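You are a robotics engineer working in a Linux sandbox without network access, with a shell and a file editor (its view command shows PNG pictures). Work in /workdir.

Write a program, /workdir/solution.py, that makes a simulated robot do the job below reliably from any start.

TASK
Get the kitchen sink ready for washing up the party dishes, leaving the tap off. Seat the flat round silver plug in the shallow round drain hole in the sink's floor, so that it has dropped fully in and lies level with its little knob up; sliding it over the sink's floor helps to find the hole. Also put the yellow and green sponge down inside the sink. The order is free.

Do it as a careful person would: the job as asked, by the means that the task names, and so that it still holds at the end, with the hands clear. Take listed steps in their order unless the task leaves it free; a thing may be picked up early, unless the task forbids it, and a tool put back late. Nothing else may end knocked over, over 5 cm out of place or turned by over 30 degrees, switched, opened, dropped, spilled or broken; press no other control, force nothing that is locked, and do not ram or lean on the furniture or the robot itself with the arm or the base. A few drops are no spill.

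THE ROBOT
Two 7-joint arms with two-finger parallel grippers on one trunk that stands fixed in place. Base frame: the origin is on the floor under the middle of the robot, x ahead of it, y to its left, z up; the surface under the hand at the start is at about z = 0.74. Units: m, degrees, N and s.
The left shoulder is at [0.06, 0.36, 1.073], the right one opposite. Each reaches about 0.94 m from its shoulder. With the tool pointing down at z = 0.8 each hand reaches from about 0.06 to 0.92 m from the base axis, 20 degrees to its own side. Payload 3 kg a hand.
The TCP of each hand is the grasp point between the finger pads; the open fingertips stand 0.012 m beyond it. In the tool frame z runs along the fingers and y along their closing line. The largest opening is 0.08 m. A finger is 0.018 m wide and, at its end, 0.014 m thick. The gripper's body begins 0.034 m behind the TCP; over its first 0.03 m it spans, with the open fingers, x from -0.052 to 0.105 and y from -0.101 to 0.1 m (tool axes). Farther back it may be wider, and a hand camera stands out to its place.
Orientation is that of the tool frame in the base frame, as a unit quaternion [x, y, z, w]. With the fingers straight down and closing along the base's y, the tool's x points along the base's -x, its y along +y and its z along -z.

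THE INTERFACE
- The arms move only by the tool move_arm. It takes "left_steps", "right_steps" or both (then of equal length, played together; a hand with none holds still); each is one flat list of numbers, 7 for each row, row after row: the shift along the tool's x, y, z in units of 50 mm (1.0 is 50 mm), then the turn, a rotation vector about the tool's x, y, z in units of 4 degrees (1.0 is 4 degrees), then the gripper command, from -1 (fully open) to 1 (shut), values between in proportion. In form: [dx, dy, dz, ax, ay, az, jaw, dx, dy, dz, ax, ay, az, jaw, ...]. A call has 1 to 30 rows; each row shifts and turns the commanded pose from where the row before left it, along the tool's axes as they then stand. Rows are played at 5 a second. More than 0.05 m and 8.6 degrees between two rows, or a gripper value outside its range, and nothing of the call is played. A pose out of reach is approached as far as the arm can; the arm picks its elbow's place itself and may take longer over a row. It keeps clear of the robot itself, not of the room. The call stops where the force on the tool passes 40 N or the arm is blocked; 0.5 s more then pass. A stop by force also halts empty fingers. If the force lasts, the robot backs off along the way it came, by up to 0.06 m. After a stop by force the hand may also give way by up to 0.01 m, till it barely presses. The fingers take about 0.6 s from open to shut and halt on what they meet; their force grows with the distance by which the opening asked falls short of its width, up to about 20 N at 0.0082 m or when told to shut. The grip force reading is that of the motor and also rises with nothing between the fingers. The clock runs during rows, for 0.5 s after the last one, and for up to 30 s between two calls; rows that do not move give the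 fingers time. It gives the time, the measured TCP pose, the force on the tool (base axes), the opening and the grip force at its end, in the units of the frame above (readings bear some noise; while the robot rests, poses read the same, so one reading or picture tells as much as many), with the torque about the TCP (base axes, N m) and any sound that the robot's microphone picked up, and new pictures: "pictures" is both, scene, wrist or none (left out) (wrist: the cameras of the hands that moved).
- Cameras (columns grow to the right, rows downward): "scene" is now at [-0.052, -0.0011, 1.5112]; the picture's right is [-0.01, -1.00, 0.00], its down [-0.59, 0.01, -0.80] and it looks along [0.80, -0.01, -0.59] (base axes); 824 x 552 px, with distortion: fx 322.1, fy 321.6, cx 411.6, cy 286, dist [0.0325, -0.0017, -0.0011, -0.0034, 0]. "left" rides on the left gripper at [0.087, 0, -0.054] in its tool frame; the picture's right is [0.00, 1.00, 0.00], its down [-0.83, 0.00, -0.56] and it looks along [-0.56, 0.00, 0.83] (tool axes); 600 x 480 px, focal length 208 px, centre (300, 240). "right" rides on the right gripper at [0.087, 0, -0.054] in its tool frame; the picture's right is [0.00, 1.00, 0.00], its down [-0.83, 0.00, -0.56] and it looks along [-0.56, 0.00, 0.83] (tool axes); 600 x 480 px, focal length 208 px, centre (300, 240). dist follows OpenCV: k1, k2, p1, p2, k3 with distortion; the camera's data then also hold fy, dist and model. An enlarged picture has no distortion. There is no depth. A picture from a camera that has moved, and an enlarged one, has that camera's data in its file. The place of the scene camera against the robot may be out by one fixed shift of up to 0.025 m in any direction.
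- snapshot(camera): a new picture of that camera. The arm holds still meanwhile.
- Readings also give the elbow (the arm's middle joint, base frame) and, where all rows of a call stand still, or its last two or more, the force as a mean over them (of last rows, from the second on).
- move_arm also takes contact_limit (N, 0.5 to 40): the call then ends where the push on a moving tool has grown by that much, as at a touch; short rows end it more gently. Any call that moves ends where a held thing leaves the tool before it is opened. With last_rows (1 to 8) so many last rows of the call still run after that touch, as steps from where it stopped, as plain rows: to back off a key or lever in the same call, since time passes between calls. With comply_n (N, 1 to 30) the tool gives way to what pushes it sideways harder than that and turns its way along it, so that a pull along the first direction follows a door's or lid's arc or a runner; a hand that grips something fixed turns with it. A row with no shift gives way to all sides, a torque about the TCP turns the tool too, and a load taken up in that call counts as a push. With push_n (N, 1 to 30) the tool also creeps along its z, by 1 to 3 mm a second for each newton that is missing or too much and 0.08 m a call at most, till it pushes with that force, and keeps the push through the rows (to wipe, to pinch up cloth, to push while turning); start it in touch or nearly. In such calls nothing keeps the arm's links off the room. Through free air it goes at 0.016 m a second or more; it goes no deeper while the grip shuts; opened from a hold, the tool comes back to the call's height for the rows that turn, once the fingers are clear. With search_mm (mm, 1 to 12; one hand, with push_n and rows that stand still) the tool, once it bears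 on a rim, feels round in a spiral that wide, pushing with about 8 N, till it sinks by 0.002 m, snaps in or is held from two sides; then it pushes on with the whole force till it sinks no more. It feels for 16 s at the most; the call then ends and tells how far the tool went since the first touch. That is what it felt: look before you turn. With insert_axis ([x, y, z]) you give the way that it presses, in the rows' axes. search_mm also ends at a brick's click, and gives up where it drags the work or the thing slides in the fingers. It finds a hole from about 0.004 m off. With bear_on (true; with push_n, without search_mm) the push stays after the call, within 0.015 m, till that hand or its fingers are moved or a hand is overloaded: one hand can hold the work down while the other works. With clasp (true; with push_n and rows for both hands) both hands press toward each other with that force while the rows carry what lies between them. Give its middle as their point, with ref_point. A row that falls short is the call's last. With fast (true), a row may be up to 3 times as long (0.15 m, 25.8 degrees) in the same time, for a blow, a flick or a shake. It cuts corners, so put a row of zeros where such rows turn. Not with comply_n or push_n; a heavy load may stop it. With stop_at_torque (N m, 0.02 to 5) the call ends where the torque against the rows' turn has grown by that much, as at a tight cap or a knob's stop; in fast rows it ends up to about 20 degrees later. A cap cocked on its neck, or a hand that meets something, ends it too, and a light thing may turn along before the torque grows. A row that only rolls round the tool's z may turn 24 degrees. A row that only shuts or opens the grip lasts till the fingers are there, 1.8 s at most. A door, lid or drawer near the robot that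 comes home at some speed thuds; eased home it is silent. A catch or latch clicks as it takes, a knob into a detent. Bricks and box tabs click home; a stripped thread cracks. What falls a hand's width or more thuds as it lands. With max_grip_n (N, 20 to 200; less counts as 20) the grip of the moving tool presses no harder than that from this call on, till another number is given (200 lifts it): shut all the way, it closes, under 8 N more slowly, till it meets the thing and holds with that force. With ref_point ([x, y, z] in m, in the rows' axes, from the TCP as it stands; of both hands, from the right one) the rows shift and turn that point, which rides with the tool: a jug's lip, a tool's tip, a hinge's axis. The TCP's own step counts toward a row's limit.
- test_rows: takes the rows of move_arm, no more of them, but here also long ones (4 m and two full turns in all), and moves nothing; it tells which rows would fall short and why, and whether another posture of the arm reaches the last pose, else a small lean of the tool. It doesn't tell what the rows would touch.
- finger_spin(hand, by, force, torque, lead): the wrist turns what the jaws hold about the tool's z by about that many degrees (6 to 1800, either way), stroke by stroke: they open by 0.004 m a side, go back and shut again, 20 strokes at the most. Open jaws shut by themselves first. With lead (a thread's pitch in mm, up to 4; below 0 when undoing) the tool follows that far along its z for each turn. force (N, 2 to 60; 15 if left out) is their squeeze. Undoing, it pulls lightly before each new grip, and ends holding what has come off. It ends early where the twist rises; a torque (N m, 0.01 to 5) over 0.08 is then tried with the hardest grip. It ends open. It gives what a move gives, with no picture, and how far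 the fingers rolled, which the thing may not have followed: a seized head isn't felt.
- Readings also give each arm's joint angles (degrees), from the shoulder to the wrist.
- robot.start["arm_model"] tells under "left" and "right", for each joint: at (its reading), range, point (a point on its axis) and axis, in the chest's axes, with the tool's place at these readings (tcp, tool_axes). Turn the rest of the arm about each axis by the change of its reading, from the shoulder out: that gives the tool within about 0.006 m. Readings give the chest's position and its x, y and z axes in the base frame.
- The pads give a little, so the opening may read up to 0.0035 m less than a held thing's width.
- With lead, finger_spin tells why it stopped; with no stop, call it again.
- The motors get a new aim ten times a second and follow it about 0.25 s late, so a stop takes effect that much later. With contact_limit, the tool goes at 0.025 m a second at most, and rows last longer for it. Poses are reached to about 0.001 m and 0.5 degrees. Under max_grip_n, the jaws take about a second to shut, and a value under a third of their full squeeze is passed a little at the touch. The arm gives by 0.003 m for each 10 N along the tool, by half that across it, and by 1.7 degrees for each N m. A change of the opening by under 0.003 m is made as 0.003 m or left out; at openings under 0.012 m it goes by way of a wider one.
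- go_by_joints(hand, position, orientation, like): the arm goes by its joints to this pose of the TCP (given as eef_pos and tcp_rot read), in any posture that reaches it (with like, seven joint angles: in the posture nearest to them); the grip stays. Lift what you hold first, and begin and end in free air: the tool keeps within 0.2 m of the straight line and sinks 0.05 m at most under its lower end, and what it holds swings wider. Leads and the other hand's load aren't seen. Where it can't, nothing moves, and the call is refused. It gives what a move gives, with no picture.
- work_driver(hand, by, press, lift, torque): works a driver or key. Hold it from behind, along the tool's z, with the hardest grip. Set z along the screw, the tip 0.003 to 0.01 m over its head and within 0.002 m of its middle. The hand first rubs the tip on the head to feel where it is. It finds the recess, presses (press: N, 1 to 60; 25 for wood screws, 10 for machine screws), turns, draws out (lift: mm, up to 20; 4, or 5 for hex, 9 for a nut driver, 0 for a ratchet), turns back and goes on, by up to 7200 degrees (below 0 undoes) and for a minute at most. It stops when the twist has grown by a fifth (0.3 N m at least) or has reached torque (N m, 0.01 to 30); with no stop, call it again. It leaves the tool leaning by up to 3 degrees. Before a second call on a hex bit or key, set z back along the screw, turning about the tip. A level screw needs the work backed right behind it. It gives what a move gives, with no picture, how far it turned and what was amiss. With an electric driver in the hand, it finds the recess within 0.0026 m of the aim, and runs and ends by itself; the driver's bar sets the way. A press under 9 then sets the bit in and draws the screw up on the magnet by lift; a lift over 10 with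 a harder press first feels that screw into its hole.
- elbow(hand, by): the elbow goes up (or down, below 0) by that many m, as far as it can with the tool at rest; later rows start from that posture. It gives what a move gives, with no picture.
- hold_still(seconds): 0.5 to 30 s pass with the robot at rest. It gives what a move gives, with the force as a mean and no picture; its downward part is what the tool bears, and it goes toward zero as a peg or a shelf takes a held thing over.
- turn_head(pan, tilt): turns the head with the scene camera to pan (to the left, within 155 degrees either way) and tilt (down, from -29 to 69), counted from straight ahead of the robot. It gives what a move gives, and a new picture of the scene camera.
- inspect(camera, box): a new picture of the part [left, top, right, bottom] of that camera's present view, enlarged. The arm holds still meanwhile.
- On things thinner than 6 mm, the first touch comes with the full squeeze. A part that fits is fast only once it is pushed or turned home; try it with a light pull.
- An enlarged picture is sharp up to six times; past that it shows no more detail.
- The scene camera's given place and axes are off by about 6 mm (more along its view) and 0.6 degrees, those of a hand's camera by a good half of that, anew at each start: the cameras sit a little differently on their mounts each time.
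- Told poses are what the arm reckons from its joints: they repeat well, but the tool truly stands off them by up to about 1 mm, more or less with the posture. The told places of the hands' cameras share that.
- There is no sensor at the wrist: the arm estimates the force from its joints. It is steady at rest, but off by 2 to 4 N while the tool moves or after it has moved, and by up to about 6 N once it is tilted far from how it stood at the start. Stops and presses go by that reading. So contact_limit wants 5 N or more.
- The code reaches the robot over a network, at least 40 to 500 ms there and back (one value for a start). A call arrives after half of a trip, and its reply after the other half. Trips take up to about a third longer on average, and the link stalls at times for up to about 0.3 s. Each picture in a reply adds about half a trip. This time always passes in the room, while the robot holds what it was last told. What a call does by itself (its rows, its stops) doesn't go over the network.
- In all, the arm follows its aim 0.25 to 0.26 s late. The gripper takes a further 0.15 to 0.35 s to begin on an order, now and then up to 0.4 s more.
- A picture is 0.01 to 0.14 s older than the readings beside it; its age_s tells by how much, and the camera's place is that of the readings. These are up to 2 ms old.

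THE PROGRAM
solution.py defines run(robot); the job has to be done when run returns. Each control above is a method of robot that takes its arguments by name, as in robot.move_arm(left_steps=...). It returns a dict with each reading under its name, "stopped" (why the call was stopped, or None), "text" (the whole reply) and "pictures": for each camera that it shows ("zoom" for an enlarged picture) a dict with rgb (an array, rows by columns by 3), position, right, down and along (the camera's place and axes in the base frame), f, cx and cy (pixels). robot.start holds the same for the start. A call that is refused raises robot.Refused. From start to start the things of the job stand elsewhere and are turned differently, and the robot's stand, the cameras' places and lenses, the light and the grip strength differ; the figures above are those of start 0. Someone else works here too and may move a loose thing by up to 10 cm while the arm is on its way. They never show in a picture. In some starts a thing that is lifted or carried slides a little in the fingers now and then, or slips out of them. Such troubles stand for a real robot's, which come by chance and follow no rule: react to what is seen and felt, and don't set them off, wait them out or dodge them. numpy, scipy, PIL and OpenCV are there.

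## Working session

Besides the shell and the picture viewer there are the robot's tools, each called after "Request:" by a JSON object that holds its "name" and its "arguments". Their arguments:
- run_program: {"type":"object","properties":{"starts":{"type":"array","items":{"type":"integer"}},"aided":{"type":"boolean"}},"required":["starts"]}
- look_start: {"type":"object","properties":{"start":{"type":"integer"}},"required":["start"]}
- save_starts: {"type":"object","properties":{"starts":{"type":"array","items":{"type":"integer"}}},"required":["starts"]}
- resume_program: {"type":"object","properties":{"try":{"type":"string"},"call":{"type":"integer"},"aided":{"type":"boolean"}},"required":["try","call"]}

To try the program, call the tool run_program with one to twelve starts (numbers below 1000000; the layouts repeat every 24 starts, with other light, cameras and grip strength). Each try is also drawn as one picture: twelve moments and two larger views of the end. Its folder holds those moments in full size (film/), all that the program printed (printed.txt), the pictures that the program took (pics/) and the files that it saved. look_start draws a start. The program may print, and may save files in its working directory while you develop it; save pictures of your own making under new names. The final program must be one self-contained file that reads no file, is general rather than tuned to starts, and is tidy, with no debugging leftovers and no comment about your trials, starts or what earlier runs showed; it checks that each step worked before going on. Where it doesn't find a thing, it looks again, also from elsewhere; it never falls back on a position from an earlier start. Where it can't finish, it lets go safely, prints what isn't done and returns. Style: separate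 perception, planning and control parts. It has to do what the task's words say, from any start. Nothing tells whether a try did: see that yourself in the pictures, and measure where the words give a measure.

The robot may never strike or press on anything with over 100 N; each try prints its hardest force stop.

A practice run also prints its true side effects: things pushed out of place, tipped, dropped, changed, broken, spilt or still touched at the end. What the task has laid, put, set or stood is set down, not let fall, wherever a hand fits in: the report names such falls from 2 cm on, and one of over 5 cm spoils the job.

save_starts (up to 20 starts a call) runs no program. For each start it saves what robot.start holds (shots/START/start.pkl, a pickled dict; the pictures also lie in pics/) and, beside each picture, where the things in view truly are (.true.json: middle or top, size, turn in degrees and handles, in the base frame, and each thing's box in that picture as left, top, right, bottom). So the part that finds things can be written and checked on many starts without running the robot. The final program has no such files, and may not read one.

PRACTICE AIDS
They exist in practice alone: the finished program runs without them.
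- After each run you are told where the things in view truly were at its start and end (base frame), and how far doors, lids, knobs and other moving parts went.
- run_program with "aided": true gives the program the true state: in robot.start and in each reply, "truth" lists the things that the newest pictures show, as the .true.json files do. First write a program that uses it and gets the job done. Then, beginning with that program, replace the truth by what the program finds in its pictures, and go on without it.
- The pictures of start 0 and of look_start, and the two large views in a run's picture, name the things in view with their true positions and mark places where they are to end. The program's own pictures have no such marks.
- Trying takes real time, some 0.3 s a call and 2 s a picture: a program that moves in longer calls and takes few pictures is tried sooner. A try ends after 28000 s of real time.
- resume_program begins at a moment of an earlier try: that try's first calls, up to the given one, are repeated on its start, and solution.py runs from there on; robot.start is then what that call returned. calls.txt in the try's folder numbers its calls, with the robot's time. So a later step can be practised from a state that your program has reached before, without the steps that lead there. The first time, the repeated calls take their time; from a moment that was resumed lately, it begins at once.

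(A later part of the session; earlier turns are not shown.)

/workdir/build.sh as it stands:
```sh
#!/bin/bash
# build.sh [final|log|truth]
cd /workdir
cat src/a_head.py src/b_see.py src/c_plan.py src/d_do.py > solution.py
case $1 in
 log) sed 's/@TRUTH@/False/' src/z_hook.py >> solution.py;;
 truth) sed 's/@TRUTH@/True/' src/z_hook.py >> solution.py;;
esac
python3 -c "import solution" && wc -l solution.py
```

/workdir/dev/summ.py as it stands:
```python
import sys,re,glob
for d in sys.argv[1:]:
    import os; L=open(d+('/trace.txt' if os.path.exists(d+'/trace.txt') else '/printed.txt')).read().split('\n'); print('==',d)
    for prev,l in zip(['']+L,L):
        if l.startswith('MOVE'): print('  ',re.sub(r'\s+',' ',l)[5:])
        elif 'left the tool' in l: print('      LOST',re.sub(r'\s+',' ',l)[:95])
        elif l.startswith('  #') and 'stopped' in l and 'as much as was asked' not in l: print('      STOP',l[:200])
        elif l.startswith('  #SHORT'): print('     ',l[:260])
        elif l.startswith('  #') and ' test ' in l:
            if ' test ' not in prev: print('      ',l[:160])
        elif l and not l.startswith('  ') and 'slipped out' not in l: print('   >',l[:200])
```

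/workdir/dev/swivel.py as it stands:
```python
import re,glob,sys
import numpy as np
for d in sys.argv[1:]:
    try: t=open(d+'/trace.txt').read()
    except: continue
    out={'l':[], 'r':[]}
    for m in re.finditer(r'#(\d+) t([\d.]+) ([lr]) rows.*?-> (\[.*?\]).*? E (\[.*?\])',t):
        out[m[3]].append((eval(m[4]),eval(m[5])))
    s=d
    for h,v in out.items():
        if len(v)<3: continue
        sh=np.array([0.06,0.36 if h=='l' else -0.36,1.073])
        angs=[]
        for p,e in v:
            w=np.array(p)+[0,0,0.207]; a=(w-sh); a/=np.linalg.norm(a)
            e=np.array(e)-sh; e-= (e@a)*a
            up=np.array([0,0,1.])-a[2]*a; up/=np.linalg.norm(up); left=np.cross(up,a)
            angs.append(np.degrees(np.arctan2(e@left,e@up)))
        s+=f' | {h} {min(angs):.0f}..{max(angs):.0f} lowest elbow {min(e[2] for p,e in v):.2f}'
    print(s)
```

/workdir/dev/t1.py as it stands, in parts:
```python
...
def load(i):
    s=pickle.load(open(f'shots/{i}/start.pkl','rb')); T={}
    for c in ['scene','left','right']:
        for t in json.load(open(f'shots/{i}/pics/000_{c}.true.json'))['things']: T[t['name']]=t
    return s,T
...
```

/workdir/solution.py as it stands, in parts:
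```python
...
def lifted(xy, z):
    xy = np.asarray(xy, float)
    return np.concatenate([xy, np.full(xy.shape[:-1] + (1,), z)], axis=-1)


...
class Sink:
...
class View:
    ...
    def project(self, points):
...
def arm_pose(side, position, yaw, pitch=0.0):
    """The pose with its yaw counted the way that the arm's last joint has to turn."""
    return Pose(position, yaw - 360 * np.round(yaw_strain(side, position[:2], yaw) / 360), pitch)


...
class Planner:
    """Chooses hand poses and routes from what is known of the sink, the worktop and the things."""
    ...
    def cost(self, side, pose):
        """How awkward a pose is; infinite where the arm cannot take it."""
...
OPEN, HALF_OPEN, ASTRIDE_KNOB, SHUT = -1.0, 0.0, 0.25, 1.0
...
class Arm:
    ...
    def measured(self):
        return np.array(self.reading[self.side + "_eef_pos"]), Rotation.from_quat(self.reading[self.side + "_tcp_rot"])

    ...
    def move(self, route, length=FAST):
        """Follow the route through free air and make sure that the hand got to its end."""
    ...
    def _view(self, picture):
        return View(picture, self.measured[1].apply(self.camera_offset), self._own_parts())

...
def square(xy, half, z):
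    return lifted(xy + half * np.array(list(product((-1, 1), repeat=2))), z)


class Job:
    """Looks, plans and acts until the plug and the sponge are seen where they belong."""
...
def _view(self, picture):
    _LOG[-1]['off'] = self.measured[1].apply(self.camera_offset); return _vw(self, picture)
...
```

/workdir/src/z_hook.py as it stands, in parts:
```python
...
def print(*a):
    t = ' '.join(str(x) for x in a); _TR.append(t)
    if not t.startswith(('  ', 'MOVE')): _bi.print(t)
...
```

```bash
cd /workdir && python3 dev/swivel.py runs/024_*; python3 dev/summ.py runs/024_start305; grep -n -B12 -A12 "left the tool" runs/024_start305/trace.txt | cut -c1-200; ls runs/024_start305/pics | head -40
```

```text
runs/024_start296 | l -2..14 lowest elbow 1.21 | r -28..20 lowest elbow 1.13
runs/024_start297 | l -6..10 lowest elbow 1.20 | r -21..19 lowest elbow 1.13
runs/024_start305 | l -4..20 lowest elbow 1.24 | r -28..153 lowest elbow 1.10
runs/024_start312 | l -4..16 lowest elbow 1.21 | r -18..19 lowest elbow 1.13
runs/024_start316 | l -10..22 lowest elbow 1.19 | r -22..20 lowest elbow 1.12
runs/024_start319 | l -26..40 lowest elbow 1.11
== runs/024_start305
   plug left carry [0.759 0.11 0.93 ] y10 p0 -> [0.705 0.016 0.93 ] y10 p0 gaps 0.047 0.047
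   plug right carry [0.704 0.016 0.93 ] y0 p0 -> [ 0.823 -0.34 0.76 ] y1 p0 gaps 0.047 0.050
   > Trying the plug again: it is no longer where it was seen.
         #51 test right hand would fall short: row 4 (row 4: the arm is stretched; short by 0.017 m and 0.0 degrees; another posture of the arm reaches the last pose)
   plug right carry [ 0.781 -0.001 0.93 ] y116 p0 -> [ 0.823 -0.34 0.76 ] y121 p0 gaps 0.047 0.050
        #SHORT ['right hand out of reach, approached as far as the arm can: row 3 (row 3: the arm is stretched; short by 0.01 m and 0.0 degrees)'] [22.0, 69.3, 18.8, 23.6, -17.4, 88.1, -87.0]
        #SHORT ['right hand out of reach, approached as far as the arm can: row 1 (row 1: the arm is stretched; short by 0.005 m and 0.0 degrees)'] [22.0, 69.2, 18.7, 24.1, -17.4, 87.7, -86.9]
        #SHORT ['right hand out of reach, approached as far as the arm can: row 1 (row 1: the arm is stretched; short by 0.004 m and 0.0 degrees)'] [22.7, 71.3, 17.2, 22.5, -16.4, 86.9, -87.6]
      LOST  #68 t137.7 r rows 15 -> [0.804, -0.1931, 0.9553] w 0.0000 F [0.6, 0.7, 2.1] E [0.35, -0.33, 1.
   > The plug is nowhere to be seen.
   sponge right carry [0.608 0.127 0.929] y-14 p0 -> [ 0.796 -0.471 0.759] y-74 p0 gaps 0.046 0.033
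   > The plug is nowhere to be seen.
   > Not done: the plug is not seated in the drain.
60-  #SHORT ['right hand out of reach, approached as far as the arm can: row 1 (row 1: the arm is stretched; short by 0.005 m and 0.0 degrees)'] [22.0, 69.2, 18.7, 24.1, -17.4, 87.7, -86.9]
61-  #59 t125.1 r rows 5 12 -> [0.7795, -0.0003, 0.9371] w 0.0799 F [0.3, 2.0, 1.8] E [0.35, -0.22, 1.11] 
62-    see #60 plug top r0.040 [ 7.785e-01 -4.000e-04] no truth
63-    in place plug True no truth
64-  #61 t126.9 r rows 1  -> [0.7794, -0.0004, 0.937] w 0.0400 F [0.4, 1.9, 1.8] E [0.35, -0.22, 1.11] 
65-  #62 t128.8 r rows 7 6 -> [0.7789, -0.0008, 0.9292] w 0.0401 F [0.2, 0.2, 2.8] E [0.35, -0.22, 1.12] stopped in row 6 (right hand): the force on the tool changed by as much as was asked; the 
66-  #63 t130.1 r rows 4 6 -> [0.7788, -0.0006, 0.9292] w 0.0401 F [1.4, 0.0, 1.6] E [0.35, -0.22, 1.12] stopped in row 3 (right hand): the force on the tool changed by as much as was asked; the 
67-  #64 t131.2 r rows 2  -> [0.7791, -0.0008, 0.93] w 0.0400 F [0.2, 1.1, 1.3] E [0.35, -0.22, 1.12] 
68-  #65 t132.5 r rows 1  -> [0.7794, -0.0002, 0.9316] w 0.0198 F [1.1, 1.1, 4.3] E [0.35, -0.22, 1.11] 
69-  #66 t134.7 r rows 4  -> [0.7778, -0.0008, 0.9537] w 0.0198 F [0.6, 1.9, 0.0] E [0.35, -0.21, 1.1] 
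70-  #67 t135.5 r rows 2  -> [0.7778, -0.0007, 0.9538] w 0.0198 F [0.5, 1.9, 0.1] E [0.35, -0.21, 1.1] 
71-  #SHORT ['right hand out of reach, approached as far as the arm can: row 1 (row 1: the arm is stretched; short by 0.004 m and 0.0 degrees)'] [22.7, 71.3, 17.2, 22.5, -16.4, 86.9, -87.6]
72:  #68 t137.7 r rows 15  -> [0.804, -0.1931, 0.9553] w 0.0000 F [0.6, 0.7, 2.1] E [0.35, -0.33, 1.22] stopped in row 6 (right hand): the held thing left the tool; the commanded pose is now the
73-  #69 t139.2 r rows 1  -> [0.804, -0.1927, 0.9553] w 0.0796 F [1.2, 1.9, 1.4] E [0.35, -0.33, 1.22] 
74-  #70 t141.1 r rows 6  -> [0.8037, -0.1925, 0.9951] w 0.0796 F [1.2, -0.1, 0.4] E [0.34, -0.33, 1.23] 
75-Trying the plug again: it slipped out of the fingers.
76-  #71 t147.0 r rows 26  -> [0.7635, -0.3416, 1.0003] w 0.0796 F [1.2, 0.8, 0.9] E [0.29, -0.36, 1.3] 
77-    see drain [ 0.8241 -0.3404] err None
78-    see #74 plug bowl r0.015 None no truth
79-    see #75 plug bowl r0.015 None no truth
80-    see #75 sponge bowl r0.260 None no truth
81-  #76 t149.9 r rows 3  -> [0.7645, -0.3415, 1.0002] w 0.0796 F [1.0, -0.7, 1.3] E [0.29, -0.36, 1.3] 
82-    see drain [ 0.8236 -0.3404] err None
83-    see #79 plug bowl r0.015 None no truth
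84-    see #80 plug bowl r0.015 None no truth
000_left.json
000_left.png
000_right.json
000_right.png
000_scene.json
000_scene.png
004_scene.json
004_scene.png
007_right.json
007_right.png
008_zoom.json
008_zoom.png
009_zoom.json
009_zoom.png
013_right.json
013_right.png
014_zoom.json
014_zoom.png
021_left.json
021_left.png
022_zoom.json
022_zoom.png
027_left.json
027_left.png
031_left.json
031_left.png
051_right.json
051_right.png
052_zoom.json
052_zoom.png
057_right.json
057_right.png
062_right.json
062_right.png
063_zoom.json
063_zoom.png
071_right.json
071_right.png
075_right.json
075_right.png
```

View /workdir/runs/024_start305/film.png

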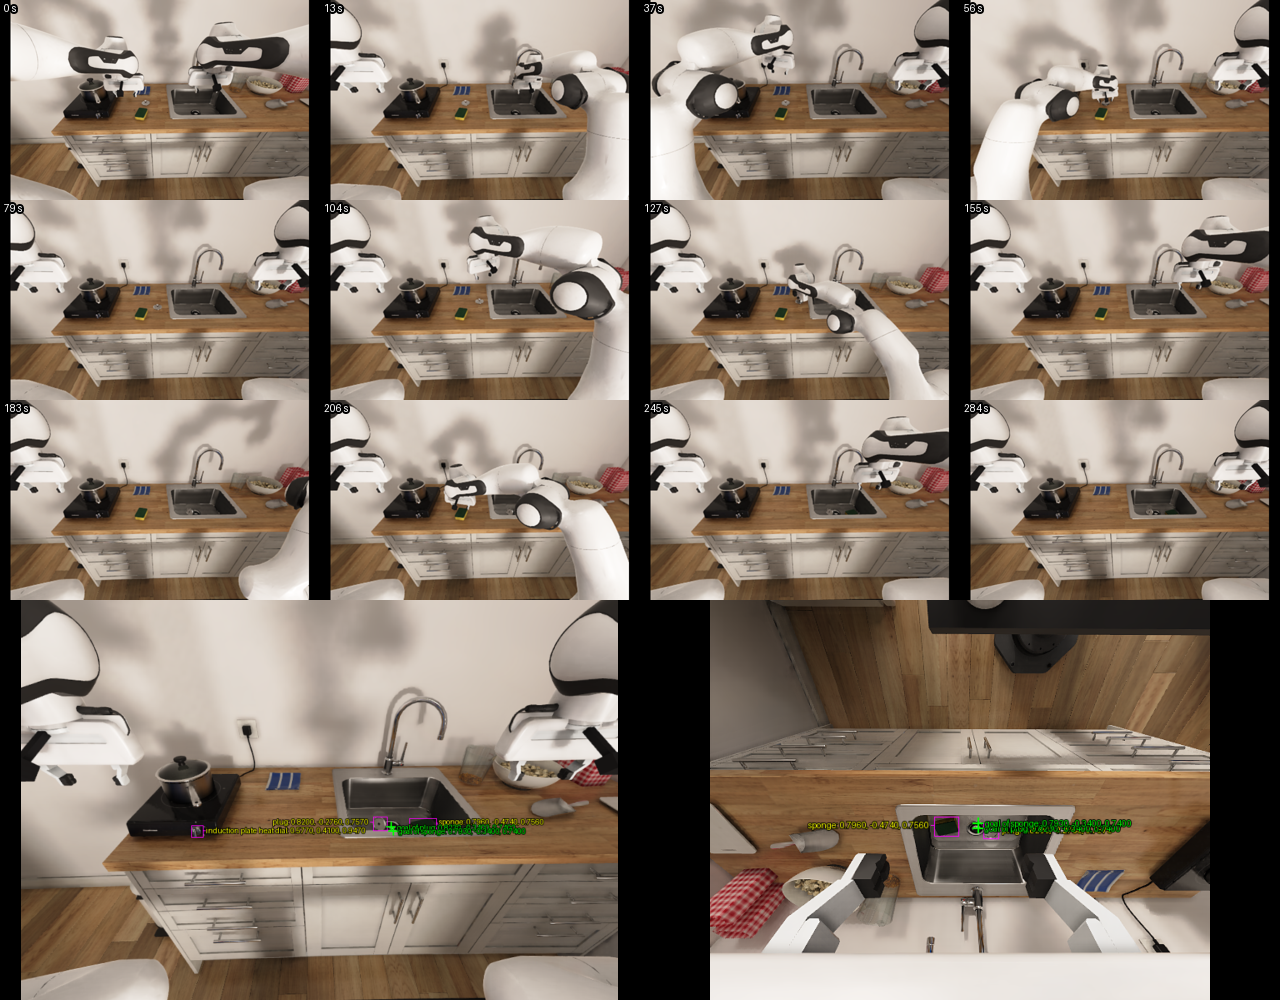

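```bash
cd /workdir && python3 - <<'E'
from PIL import Image
import glob
fs=sorted(glob.glob('runs/024_start305/pics/*.png'))
sel=[f for f in fs if 75<=int(f.split('/')[-1][:3])<=78]
print(sel)
ims=[Image.open(f).convert('RGB') for f in sel]
W=sum(i.width for i in ims[:2]); 
m=Image.new('RGB',(1200,960))
for k,i in enumerate(ims[:4]):
    i.thumbnail((600,480)); m.paste(i,((k%2)*600,(k//2)*480))
m.save('/tmp/m.png')
E
grep -h "left the tool" -B3 runs/0{11,12,13,14,16,17,18,19,21,24}_*/{trace,printed}.txt 2>/dev/null | grep "#" | cut -c1-100 | awk '{print}' | tail -120
```

```text
['runs/024_start305/pics/075_right.png']
  #15 t42.5 l rows 4 12 -> [0.8147, 0.1419, 0.9361] w 0.0800 F [-1.0, 0.1, 0.4] 
  #17 t44.8 l rows 1  -> [0.8146, 0.1421, 0.936] w 0.0199 F [-1.0, -0.2, 0.1] 
  #18 t46.8 l rows 6  -> [0.8151, 0.1416, 0.9864] w 0.0000 F [1.0, -0.3, -2.3] stopped in row 6 (lef
  #58 t147.8 r rows 1  -> [0.5689, 0.0208, 0.9318] w 0.0195 F [1.2, -0.4, -0.4] 
  #59 t149.2 r rows 3  -> [0.5686, 0.0207, 0.9561] w 0.0203 F [0.6, -0.9, -3.1] 
  #60 t150.1 r rows 16  -> [0.5744, 0.0142, 0.9559] w 0.0000 F [1.0, 0.3, -1.8] stopped in row 1 (ri
  #70 t173.7 r rows 4 12 -> [0.5695, 0.0207, 0.9322] w 0.0800 F [-0.1, -1.0, -0.9] 
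  #72 t175.8 r rows 1  -> [0.5689, 0.0207, 0.9323] w 0.0195 F [0.4, -0.4, -1.8] 
  #73 t177.3 r rows 3  -> [0.5688, 0.0203, 0.9576] w 0.0000 F [0.6, -0.4, -2.7] stopped in row 3 (ri
  #98 t233.2 r rows 1  -> [0.5686, 0.0208, 0.9323] w 0.0199 F [0.7, 0.8, -0.4] 
  #99 t234.6 r rows 3  -> [0.5693, 0.0207, 0.957] w 0.0199 F [-0.4, 0.2, -3.1] 
  #100 t236.6 r rows 16  -> [0.6833, -0.1172, 0.9576] w 0.0000 F [2.0, -0.6, -3.1] stopped in row 5 
  #120 t278.0 r rows 1  -> [0.6315, -0.0541, 0.9328] w 0.0203 F [0.9, 1.0, -0.5] 
  #121 t279.4 r rows 3  -> [0.6322, -0.0539, 0.9577] w 0.0203 F [0.4, 1.1, -3.7] 
  #122 t280.9 r rows 13  -> [0.7251, -0.1683, 0.9571] w 0.0000 F [0.9, 0.0, -1.5] stopped in row 4 (
  #19 t40.0 r rows 2 6 -> [0.6457, -0.0207, 0.929] w 0.0400 F [2.2, 0.0, 6.0] 
  #20 t41.4 r rows 1  -> [0.6455, -0.0205, 0.9291] w 0.0201 F [-1.5, -1.6, 7.6] 
  #21 t42.7 r rows 3  -> [0.6448, -0.0209, 0.9523] w 0.0214 F [0.7, -0.3, 1.6] 
  #22 t43.6 r rows 15  -> [0.6491, -0.0286, 0.952] w 0.0000 F [0.2, 0.6, 1.2] stopped in row 1 (righ
  #37 t72.2 r rows 1 6 -> [0.6439, -0.0213, 0.9288] w 0.0397 F [0.6, -0.8, 1.3] stopped in row 1 (ri
  #38 t73.6 r rows 1  -> [0.644, -0.0213, 0.9291] w 0.0198 F [1.5, -0.6, 2.0] 
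  #39 t74.9 r rows 3  -> [0.6439, -0.0216, 0.9548] w 0.0198 F [0.9, 0.3, 0.3] 
  #40 t76.5 r rows 15  -> [0.7077, -0.1364, 0.9548] w 0.0000 F [-0.9, -0.4, 1.0] stopped in row 4 (r
  #167 t318.6 r rows 2 6 -> [0.6848, 0.0565, 0.9291] w 0.0399 F [1.4, 0.3, 3.0] stopped in row 2 (ri
  #168 t320.1 r rows 1  -> [0.6848, 0.0564, 0.9295] w 0.0201 F [1.4, 0.0, 2.6] 
  #169 t321.5 r rows 3  -> [0.6852, 0.0567, 0.9552] w 0.0201 F [0.9, 1.3, -0.2] 
  #170 t323.1 r rows 15  -> [0.7303, -0.0507, 0.9549] w 0.0000 F [1.1, 0.8, 1.0] stopped in row 4 (r
  #40 t76.5 r rows 1  -> [0.7172, -0.0137, 0.9387] w 0.0398 F [0.7, 0.3, -1.5] 
  #41 t77.9 r rows 4 6 -> [0.7173, -0.0135, 0.9295] w 0.0398 F [0.5, -0.2, 2.1] 
  #42 t79.1 r rows 1  -> [0.7176, -0.0134, 0.9298] w 0.0196 F [0.8, 0.2, 3.1] 
  #43 t80.4 r rows 3  -> [0.7176, -0.0137, 0.9527] w 0.0000 F [1.0, 0.6, -3.4] stopped in row 3 (rig
  #42 t83.8 r rows 4 6 -> [0.9357, -0.0464, 0.9349] w 0.0401 F [0.0, 1.0, -3.2] 
  #43 t85.0 r rows 1  -> [0.9357, -0.0463, 0.935] w 0.0197 F [-0.1, 1.8, -2.7] 
  #44 t86.2 r rows 3  -> [0.9371, -0.0448, 0.9571] w 0.0197 F [0.3, 0.6, -4.1] 
  #45 t87.9 r rows 5  -> [0.7918, -0.0614, 0.9571] w 0.0000 F [-1.5, 1.2, -2.6] stopped in row 4 (ri
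  #50 t106.3 l rows 4 6 -> [0.7174, 0.1495, 0.9284] w 0.0396 F [-1.3, 0.4, 5.3] E [0.3, 0.31, 1.29] 
  #51 t107.1 l rows 1  -> [0.7174, 0.1495, 0.9284] w 0.0396 F [-1.6, 0.5, 4.6] E [0.3, 0.31, 1.29] 
  #52 t108.3 l rows 1  -> [0.7176, 0.1495, 0.9284] w 0.0200 F [-1.0, -0.2, 3.8] E [0.3, 0.31, 1.29] 
  #53 t110.0 l rows 5  -> [0.7172, 0.1498, 0.9767] w 0.0000 F [0.8, 1.0, -0.4] E [0.28, 0.31, 1.31] 
  #67 t139.6 l rows 4 6 -> [0.7162, 0.1478, 0.9288] w 0.0400 F [-0.8, -0.3, 4.4] E [0.3, 0.31, 1.29]
  #68 t140.4 l rows 1  -> [0.7162, 0.1479, 0.9288] w 0.0400 F [-0.6, -0.3, 3.7] E [0.3, 0.31, 1.29] 
  #69 t141.8 l rows 1  -> [0.7161, 0.148, 0.9289] w 0.0200 F [-0.5, 0.6, 4.0] E [0.3, 0.31, 1.29] 
  #70 t143.1 l rows 5  -> [0.7169, 0.148, 0.9717] w 0.0000 F [-0.6, -0.1, -0.6] E [0.29, 0.31, 1.3] 
  #131 t269.1 l rows 1 6 -> [0.6173, 0.2566, 0.9287] w 0.0400 F [0.0, -0.5, 1.7] E [0.22, 0.37, 1.36
  #132 t269.9 l rows 1  -> [0.6171, 0.2567, 0.9301] w 0.0400 F [0.1, -0.8, 0.8] E [0.22, 0.37, 1.36]
  #133 t271.1 l rows 1  -> [0.6171, 0.2565, 0.9302] w 0.0192 F [0.3, -0.3, 0.8] E [0.22, 0.37, 1.36]
  #134 t272.7 l rows 3  -> [0.6165, 0.2568, 0.9547] w 0.0000 F [0.1, 0.1, -0.3] E [0.21, 0.37, 1.36]
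  #149 t297.3 l rows 1 6 -> [0.6163, 0.2568, 0.9288] w 0.0396 F [0.3, -0.4, -0.1] E [0.22, 0.37, 1.3
  #150 t298.1 l rows 1  -> [0.6163, 0.2566, 0.9302] w 0.0396 F [0.7, 0.2, 0.2] E [0.22, 0.37, 1.36] 
  #151 t299.3 l rows 1  -> [0.6165, 0.2567, 0.9301] w 0.0192 F [0.9, -0.6, 0.2] E [0.22, 0.37, 1.36]
  #152 t300.7 l rows 3  -> [0.6175, 0.257, 0.9546] w 0.0000 F [0.7, 0.0, -1.7] E [0.21, 0.37, 1.36] 
  #26 t51.5 l rows 1  -> [0.4603, 0.4909, 0.9302] w 0.0399 F [1.7, 0.5, 2.4] E [0.11, 0.33, 1.4] 
  #27 t52.8 l rows 1  -> [0.4604, 0.4909, 0.9303] w 0.0204 F [1.6, -0.3, 2.3] E [0.11, 0.33, 1.4] 
  #28 t54.1 l rows 3  -> [0.4596, 0.4902, 0.9553] w 0.0204 F [0.1, 1.4, -1.0] E [0.1, 0.31, 1.39] 
  #29 t55.8 l rows 15  -> [0.5996, 0.4328, 0.9557] w 0.0000 F [-0.8, 0.4, 1.4] E [0.18, 0.42, 1.37] 
  #58 t147.4 r rows 1  -> [0.9049, -0.0484, 0.9322] w 0.0198 F [-0.8, -1.9, 3.9] E [0.37, -0.29, 1.1
  #59 t148.8 r rows 3  -> [0.9043, -0.0481, 0.952] w 0.0198 F [0.7, -0.8, -1.7] E [0.37, -0.29, 1.14
  #60 t150.0 r rows 1  -> [0.9044, -0.0487, 0.9578] w 0.0198 F [1.4, -1.9, -1.5] E [0.37, -0.29, 1.1
  #61 t151.9 r rows 5  -> [0.7397, -0.0509, 0.9586] w 0.0000 F [3.0, -1.9, -0.1] E [0.29, -0.3, 1.29
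  #57 t109.8 r rows 4 6 -> [0.7103, 0.006, 0.929] w 0.0401 F [-2.0, -1.2, 2.9] E [0.35, -0.3, 1.21] 
  #58 t110.6 r rows 1  -> [0.7103, 0.006, 0.929] w 0.0401 F [-1.2, -0.6, 0.0] E [0.35, -0.3, 1.21] 
  #59 t111.7 r rows 1  -> [0.7103, 0.0059, 0.9295] w 0.0198 F [-0.8, -0.7, 0.8] E [0.35, -0.3, 1.21]
  #60 t113.0 r rows 3  -> [0.7101, 0.0047, 0.9535] w 0.0000 F [-1.3, -0.2, -0.4] E [0.35, -0.3, 1.22
  #36 t70.2 r rows 2 6 -> [0.5461, 0.0202, 0.9291] w 0.0400 F [-1.2, -1.0, 0.6] E [0.24, -0.28, 1.33
  #37 t71.0 r rows 1  -> [0.5463, 0.0203, 0.9301] w 0.0400 F [-0.3, -1.0, -0.1] E [0.24, -0.28, 1.33
  #38 t72.2 r rows 1  -> [0.5463, 0.0203, 0.9301] w 0.0196 F [0.0, -1.1, 0.0] E [0.24, -0.28, 1.33] 
  #39 t73.6 r rows 3  -> [0.5466, 0.0206, 0.9549] w 0.0000 F [0.3, -1.5, -1.0] E [0.23, -0.28, 1.34]
  #25 t56.1 r rows 4 6 -> [0.6444, -0.0224, 0.9298] w 0.0400 F [-2.9, 1.4, 0.4] E [0.29, -0.29, 1.3]
  #26 t57.3 r rows 2  -> [0.6444, -0.0222, 0.9308] w 0.0400 F [-3.0, 0.5, 0.4] E [0.29, -0.29, 1.3] 
  #27 t58.7 r rows 1  -> [0.6445, -0.0223, 0.9307] w 0.0202 F [-2.3, 0.0, 0.1] E [0.29, -0.29, 1.3] 
  #28 t60.4 r rows 4  -> [0.6441, -0.0232, 0.9545] w 0.0000 F [-2.4, 0.2, -0.8] E [0.28, -0.29, 1.31
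  #52 t115.5 r rows 2  -> [0.6763, 0.0513, 0.9306] w 0.0400 F [-1.3, -0.5, 0.8] E [0.31, -0.24, 1.24
  #53 t116.8 r rows 1  -> [0.6763, 0.0513, 0.9306] w 0.0196 F [-1.7, -0.5, -0.2] E [0.31, -0.24, 1.2
  #54 t118.5 r rows 4  -> [0.6763, 0.0513, 0.9548] w 0.0196 F [-1.3, -1.3, -1.1] E [0.31, -0.24, 1.2
  #55 t120.3 r rows 17  -> [0.7308, -0.0945, 0.9546] w 0.0000 F [-1.5, 0.3, 0.1] E [0.31, -0.3, 1.27
  #26 t57.4 r rows 4 6 -> [0.5233, -0.0316, 0.9284] w 0.0400 F [0.1, 0.7, 1.0] E [0.22, -0.31, 1.35]
  #27 t58.6 r rows 2  -> [0.5232, -0.0317, 0.9299] w 0.0400 F [0.4, 0.7, 0.8] E [0.22, -0.31, 1.36] 
  #28 t60.0 r rows 1  -> [0.5232, -0.0317, 0.9299] w 0.0202 F [0.3, 0.9, 0.8] E [0.22, -0.31, 1.36] 
  #29 t61.6 r rows 4  -> [0.5235, -0.0313, 0.9553] w 0.0000 F [1.2, 1.3, 0.4] E [0.2, -0.31, 1.36] s
  #36 t96.4 l rows 2  -> [0.7953, 0.1342, 0.9306] w 0.0400 F [0.1, 0.5, -0.2] E [0.35, 0.28, 1.21] 
  #37 t98.0 l rows 1  -> [0.7952, 0.1341, 0.9306] w 0.0204 F [0.1, 0.0, -0.4] E [0.35, 0.28, 1.21] 
  #38 t99.8 l rows 4  -> [0.7957, 0.1334, 0.9542] w 0.0204 F [-0.7, -2.2, -0.1] E [0.34, 0.28, 1.22]
  #39 t101.8 l rows 5  -> [0.6871, 0.0511, 0.9552] w 0.0000 F [-0.8, -1.1, -0.6] E [0.28, 0.27, 1.29
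  #57 t147.6 r rows 2  -> [0.6906, 0.0564, 0.93] w 0.0400 F [0.1, 0.7, -0.5] E [0.36, -0.29, 1.17] 
  #58 t149.2 r rows 1  -> [0.6906, 0.0564, 0.93] w 0.0196 F [0.2, 0.5, -0.3] E [0.36, -0.29, 1.17] 
  #59 t151.0 r rows 4  -> [0.69, 0.0569, 0.9552] w 0.0196 F [0.1, 0.1, -1.8] E [0.36, -0.29, 1.18] 
  #60 t152.8 r rows 16  -> [0.7415, -0.0756, 0.9549] w 0.0000 F [-0.7, 0.4, -1.2] E [0.36, -0.37, 1.
  #25 t50.4 r rows 2  -> [0.6512, 0.1585, 0.9308] w 0.0400 F [2.3, -0.7, -0.4] E [0.31, -0.18, 1.18]
  #26 t51.6 r rows 1  -> [0.6512, 0.1585, 0.9308] w 0.0202 F [1.9, -0.6, -0.5] E [0.31, -0.18, 1.18]
  #27 t53.0 r rows 4  -> [0.6503, 0.1589, 0.955] w 0.0202 F [0.0, -0.9, -1.0] E [0.31, -0.17, 1.18] 
  #28 t54.7 r rows 21  -> [0.7115, -0.0359, 0.9556] w 0.0000 F [0.2, -0.5, 1.0] E [0.31, -0.28, 1.26
  #28 t69.8 l rows 2  -> [0.8329, 0.1563, 0.9318] w 0.0400 F [-0.5, -1.4, -1.6] E [0.36, 0.3, 1.2] 
  #29 t71.2 l rows 1  -> [0.8329, 0.1563, 0.9318] w 0.0198 F [-0.5, -1.7, -2.1] E [0.36, 0.3, 1.2] 
  #30 t72.9 l rows 4  -> [0.8327, 0.1569, 0.9569] w 0.0198 F [0.7, -0.6, -2.1] E [0.35, 0.3, 1.2] 
  #31 t75.0 l rows 6  -> [0.6764, 0.065, 0.9563] w 0.0000 F [1.3, 0.1, -1.8] E [0.27, 0.29, 1.31] st
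  #66 t134.7 r rows 4  -> [0.7778, -0.0008, 0.9537] w 0.0198 F [0.6, 1.9, 0.0] E [0.35, -0.21, 1.1] 
  #67 t135.5 r rows 2  -> [0.7778, -0.0007, 0.9538] w 0.0198 F [0.5, 1.9, 0.1] E [0.35, -0.21, 1.1] 
  #SHORT ['right hand out of reach, approached as far as the arm can: row 1 (row 1: the arm is stret
  #68 t137.7 r rows 15  -> [0.804, -0.1931, 0.9553] w 0.0000 F [0.6, 0.7, 2.1] E [0.35, -0.33, 1.22]
```

View /tmp/m.png

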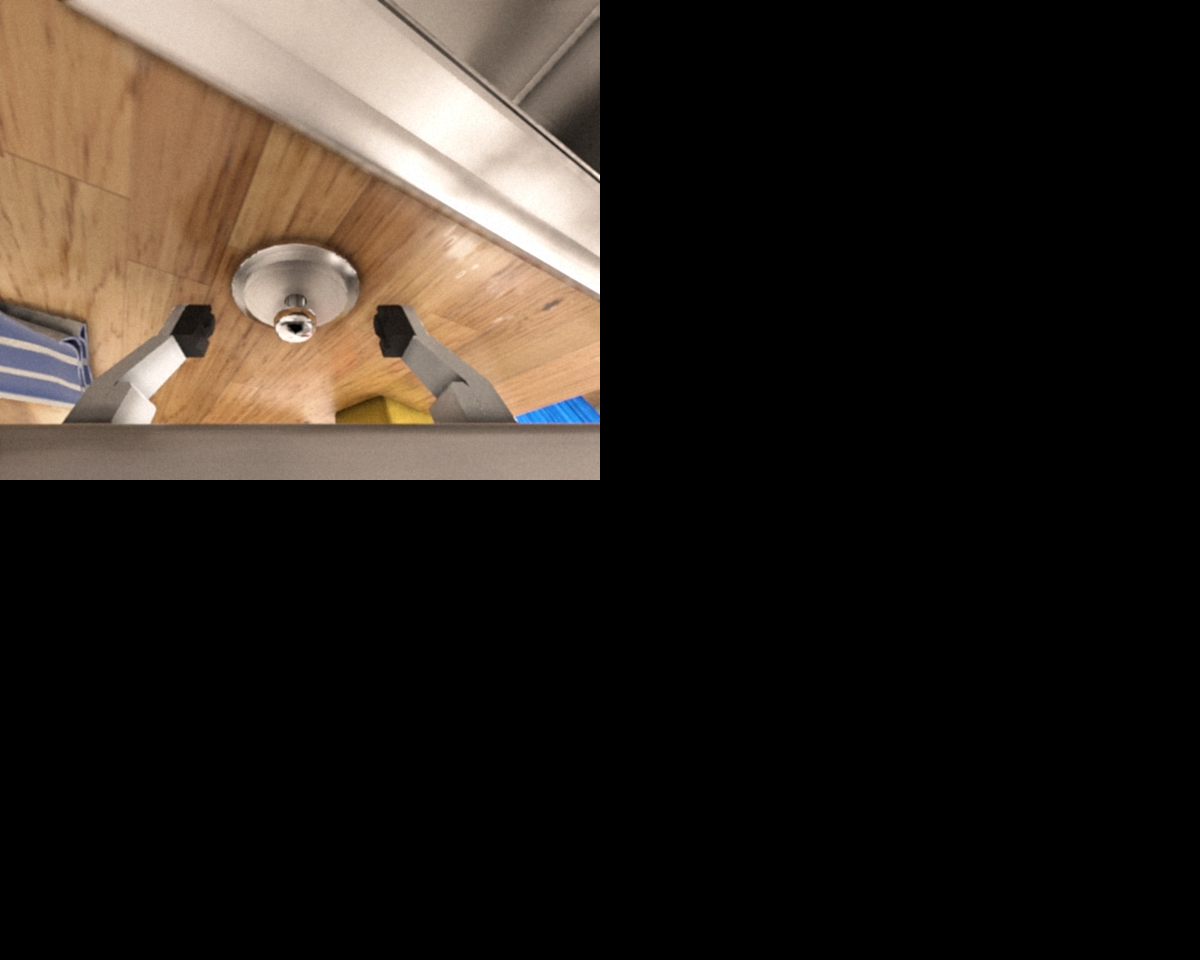

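```bash
cd /workdir && ls runs/024_start305/pics | grep png | sed -n '19,40p' | tr '\n' ' '; python3 - <<'E'
from PIL import Image
import glob
fs=sorted(glob.glob('runs/024_start305/pics/*.png'))
sel=[f for f in fs if int(f.split('/')[-1][:3])>76][:4]
print(sel)
ims=[Image.open(f).convert('RGB') for f in sel]
m=Image.new('RGB',(1200,960))
for k,i in enumerate(ims[:4]):
    i.thumbnail((600,480)); m.paste(i,((k%2)*600,(k//2)*480))
m.save('/tmp/m.png')
E
sed -n 64,74p runs/024_start305/calls.txt
```

```text
071_right.png 075_right.png 090_right.png 091_zoom.png 092_zoom.png 093_zoom.png 095_right.png 096_zoom.png 097_zoom.png 098_zoom.png 101_right.png 103_right.png 106_right.png 107_zoom.png 108_zoom.png 109_zoom.png 114_left.png 115_zoom.png 116_zoom.png 117_zoom.png 122_right.png 123_zoom.png ['runs/024_start305/pics/090_right.png', 'runs/024_start305/pics/091_zoom.png', 'runs/024_start305/pics/092_zoom.png', 'runs/024_start305/pics/093_zoom.png']
64 131.2 s move_arm
65 132.5 s move_arm
66 134.7 s move_arm
67 135.5 s move_arm
68 137.7 s move_arm
69 139.2 s move_arm
70 141.1 s move_arm
71 147.0 s move_arm
72 147.2 s snapshot
73 147.4 s inspect
74 147.9 s inspect
```

View /tmp/m.png

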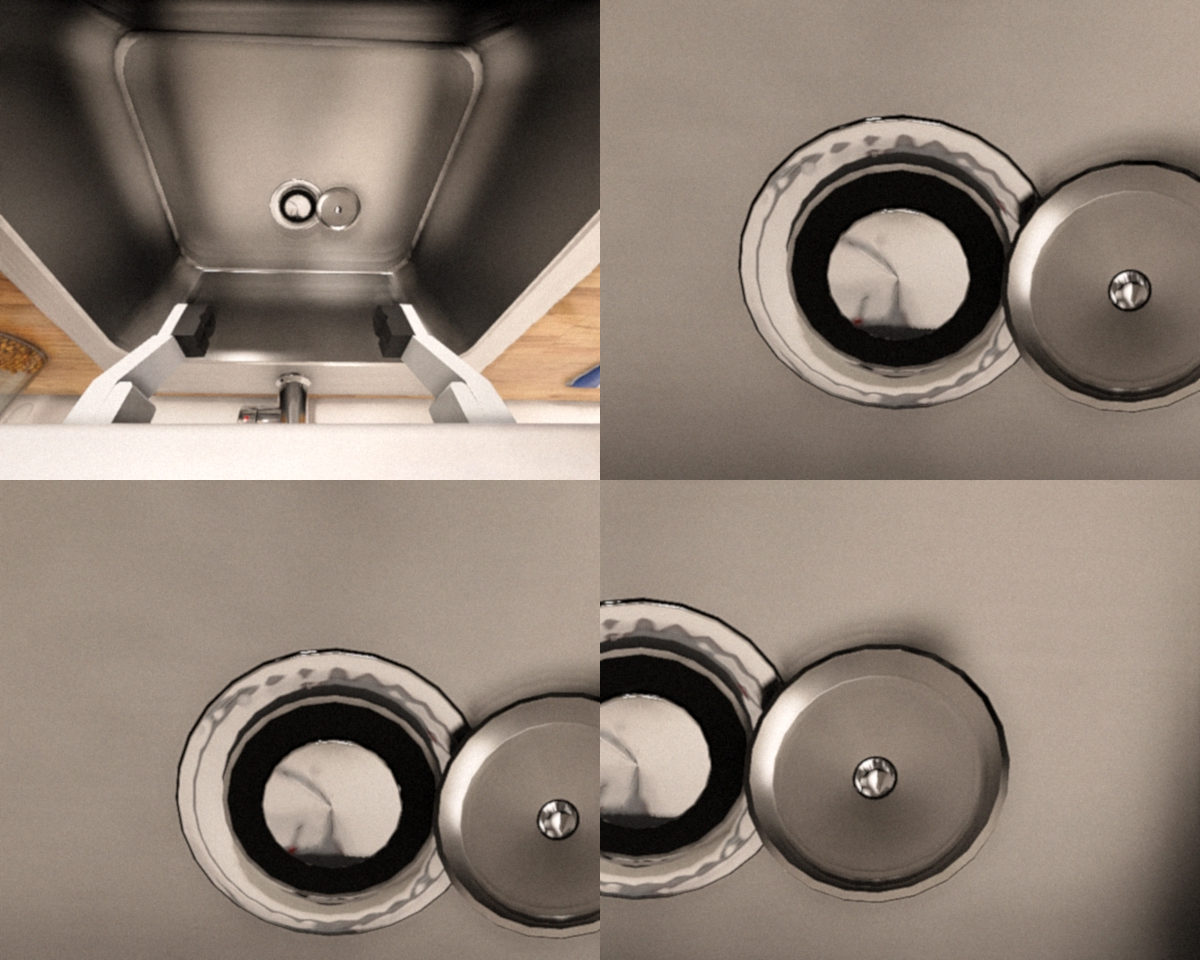

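```bash
cd /workdir && cp -r src src_v3 && cat > dev/exp_over.py <<'E'


import pickle
def run(robot):
    job = Job(robot); arm = job.arms['right']; arm.jaw = OPEN
    job.planner = pl = Planner(Sink(np.array([0.793, -0.34]), 0.0))
    data = []
    def shot():
        rep = robot.snapshot(camera='right'); pic = rep['pictures']['right']
        t = {x['name']: x for x in rep['truth']}['plug']
        view = arm._view(pic)
        px = np.clip(view.project(square(np.array(t['centre'][:2]), 0.07, 0.75)), 0, np.array(view.open.shape[::-1]) - 1)
        z = robot.inspect(camera='right', box=[int(v) for v in (*px.min(0), *px.max(0))])['pictures']['zoom']
        data.append(dict(wide=pic, zoom=z, truth=t, pos=arm.measured[0], rot=arm.measured[1].as_quat(), width=arm.width))
        return t
    t = shot(); print(t)
    c = np.array(t['centre'][:2])
    for yaw in (0, 60, 120, 180, -60, -100):
        for off, z in (((0, 0), 1.0), ((0, 0), 0.83), ((-0.06, -0.08), 0.95)):
            p = arm_pose('right', lifted(c + off, z), yaw)
            if not np.isfinite(pl.cost('right', p)): print('skip', yaw, off, z); continue
            arm.move([p]); shot()
    pickle.dump(data, open('over.pkl', 'wb'))
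E
./build.sh final && cat dev/exp_over.py >> solution.py
```

```text
1217 solution.py
```

Request:
{"name": "resume_program", "arguments": {"try": "024_start305", "call": 71, "aided": true}}

```text
start 305: the program ran to its end; ended at 202 s after 59 calls; force stops 0; side effects: none; picture: runs/025_start305/film.png
truly, at the start (base frame, m): plug middle [0.758, 0.111, 0.923], turned 57.0 degrees; kitchen sink plug hole top [0.823, -0.34, 0.74], turned -90.0 degrees; sponge middle [0.61, 0.13, 0.926]; sink bowl inside top [0.793, -0.34, 0.74], turned -90.0 degrees; induction plate heat dial middle [0.577, 0.41, 0.947], turned to 210.0 degrees (shut 210.0, open 0.0); saucepan middle [0.701, 0.448, 1.024], turned -150.0 degrees; saucepan lid middle [0.773, 0.49, 1.09], turned -150.0 degrees; induction plate middle [0.753, 0.49, 0.942], turned -90.0 degrees; top left drawer middle [0.725, 0.353, 0.778], slid to 0.0 (shut 0.0, open 0.475)
truly, at the end (base frame, m): plug middle [0.82, -0.276, 0.757], turned -55.0 degrees; kitchen sink plug hole top [0.823, -0.34, 0.74], turned -90.0 degrees; sponge middle [0.61, 0.13, 0.926]; sink bowl inside top [0.793, -0.34, 0.74], turned -90.0 degrees; tap lever middle [1.028, -0.4, 0.982], turned to 0.0 degrees (shut 0.0, open 40.0); tap spout middle [0.989, -0.407, 1.182], turned to 60.0 degrees (shut 0.0, open 60.0); induction plate heat dial middle [0.577, 0.41, 0.947], turned to 210.0 degrees (shut 210.0, open 0.0)
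truly, parts that move: induction plate heat dial turns from 210 (shut) to 0 (open) degrees: 210 at the start, 210 to 210 on the way, 210 at the end; top left drawer slides from 0 (shut) to 475 (open) mm: 0 at the start, 0 to 0 on the way, 0 at the end; tap lever turns from 0 (shut) to 40 (open) degrees: 0 at the start, 0 to 0 on the way, 0 at the end; tap spout turns from 0 (shut) to 60 (open) degrees: 60 at the start, 60 to 60 on the way, 60 at the end; second left drawer slides from 0 (shut) to 475 (open) mm: 0 at the start, 0 to 0 on the way, 0 at the end
{'name': 'plug', 'centre': [0.82, -0.276, 0.757], 'size': [0.068, 0.068, 0.027], 'yaw': -55.0, 'tilt': 138, 'foot_top_z': [0.719, 0.795], 'handles': [[0.825, -0.274, 0.75]]}
```

```bash
cd /workdir && ./build.sh final && python3 - <<'E'
import pickle, numpy as np, cv2
from solution import *
D=pickle.load(open('runs/025_start305/over.pkl','rb')); print(len(D))
tiles=[]
for d in D:
    z=d['zoom']['rgb']; tiles.append(cv2.resize(np.uint8(z),(300,240),interpolation=cv2.INTER_AREA))
while len(tiles)%5: tiles.append(tiles[0]*0)
m=np.vstack([np.hstack(tiles[i:i+5]) for i in range(0,len(tiles),5)])
cv2.imwrite('/tmp/m.png',m[...,::-1])
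E
```

```text
1217 solution.py
19
```

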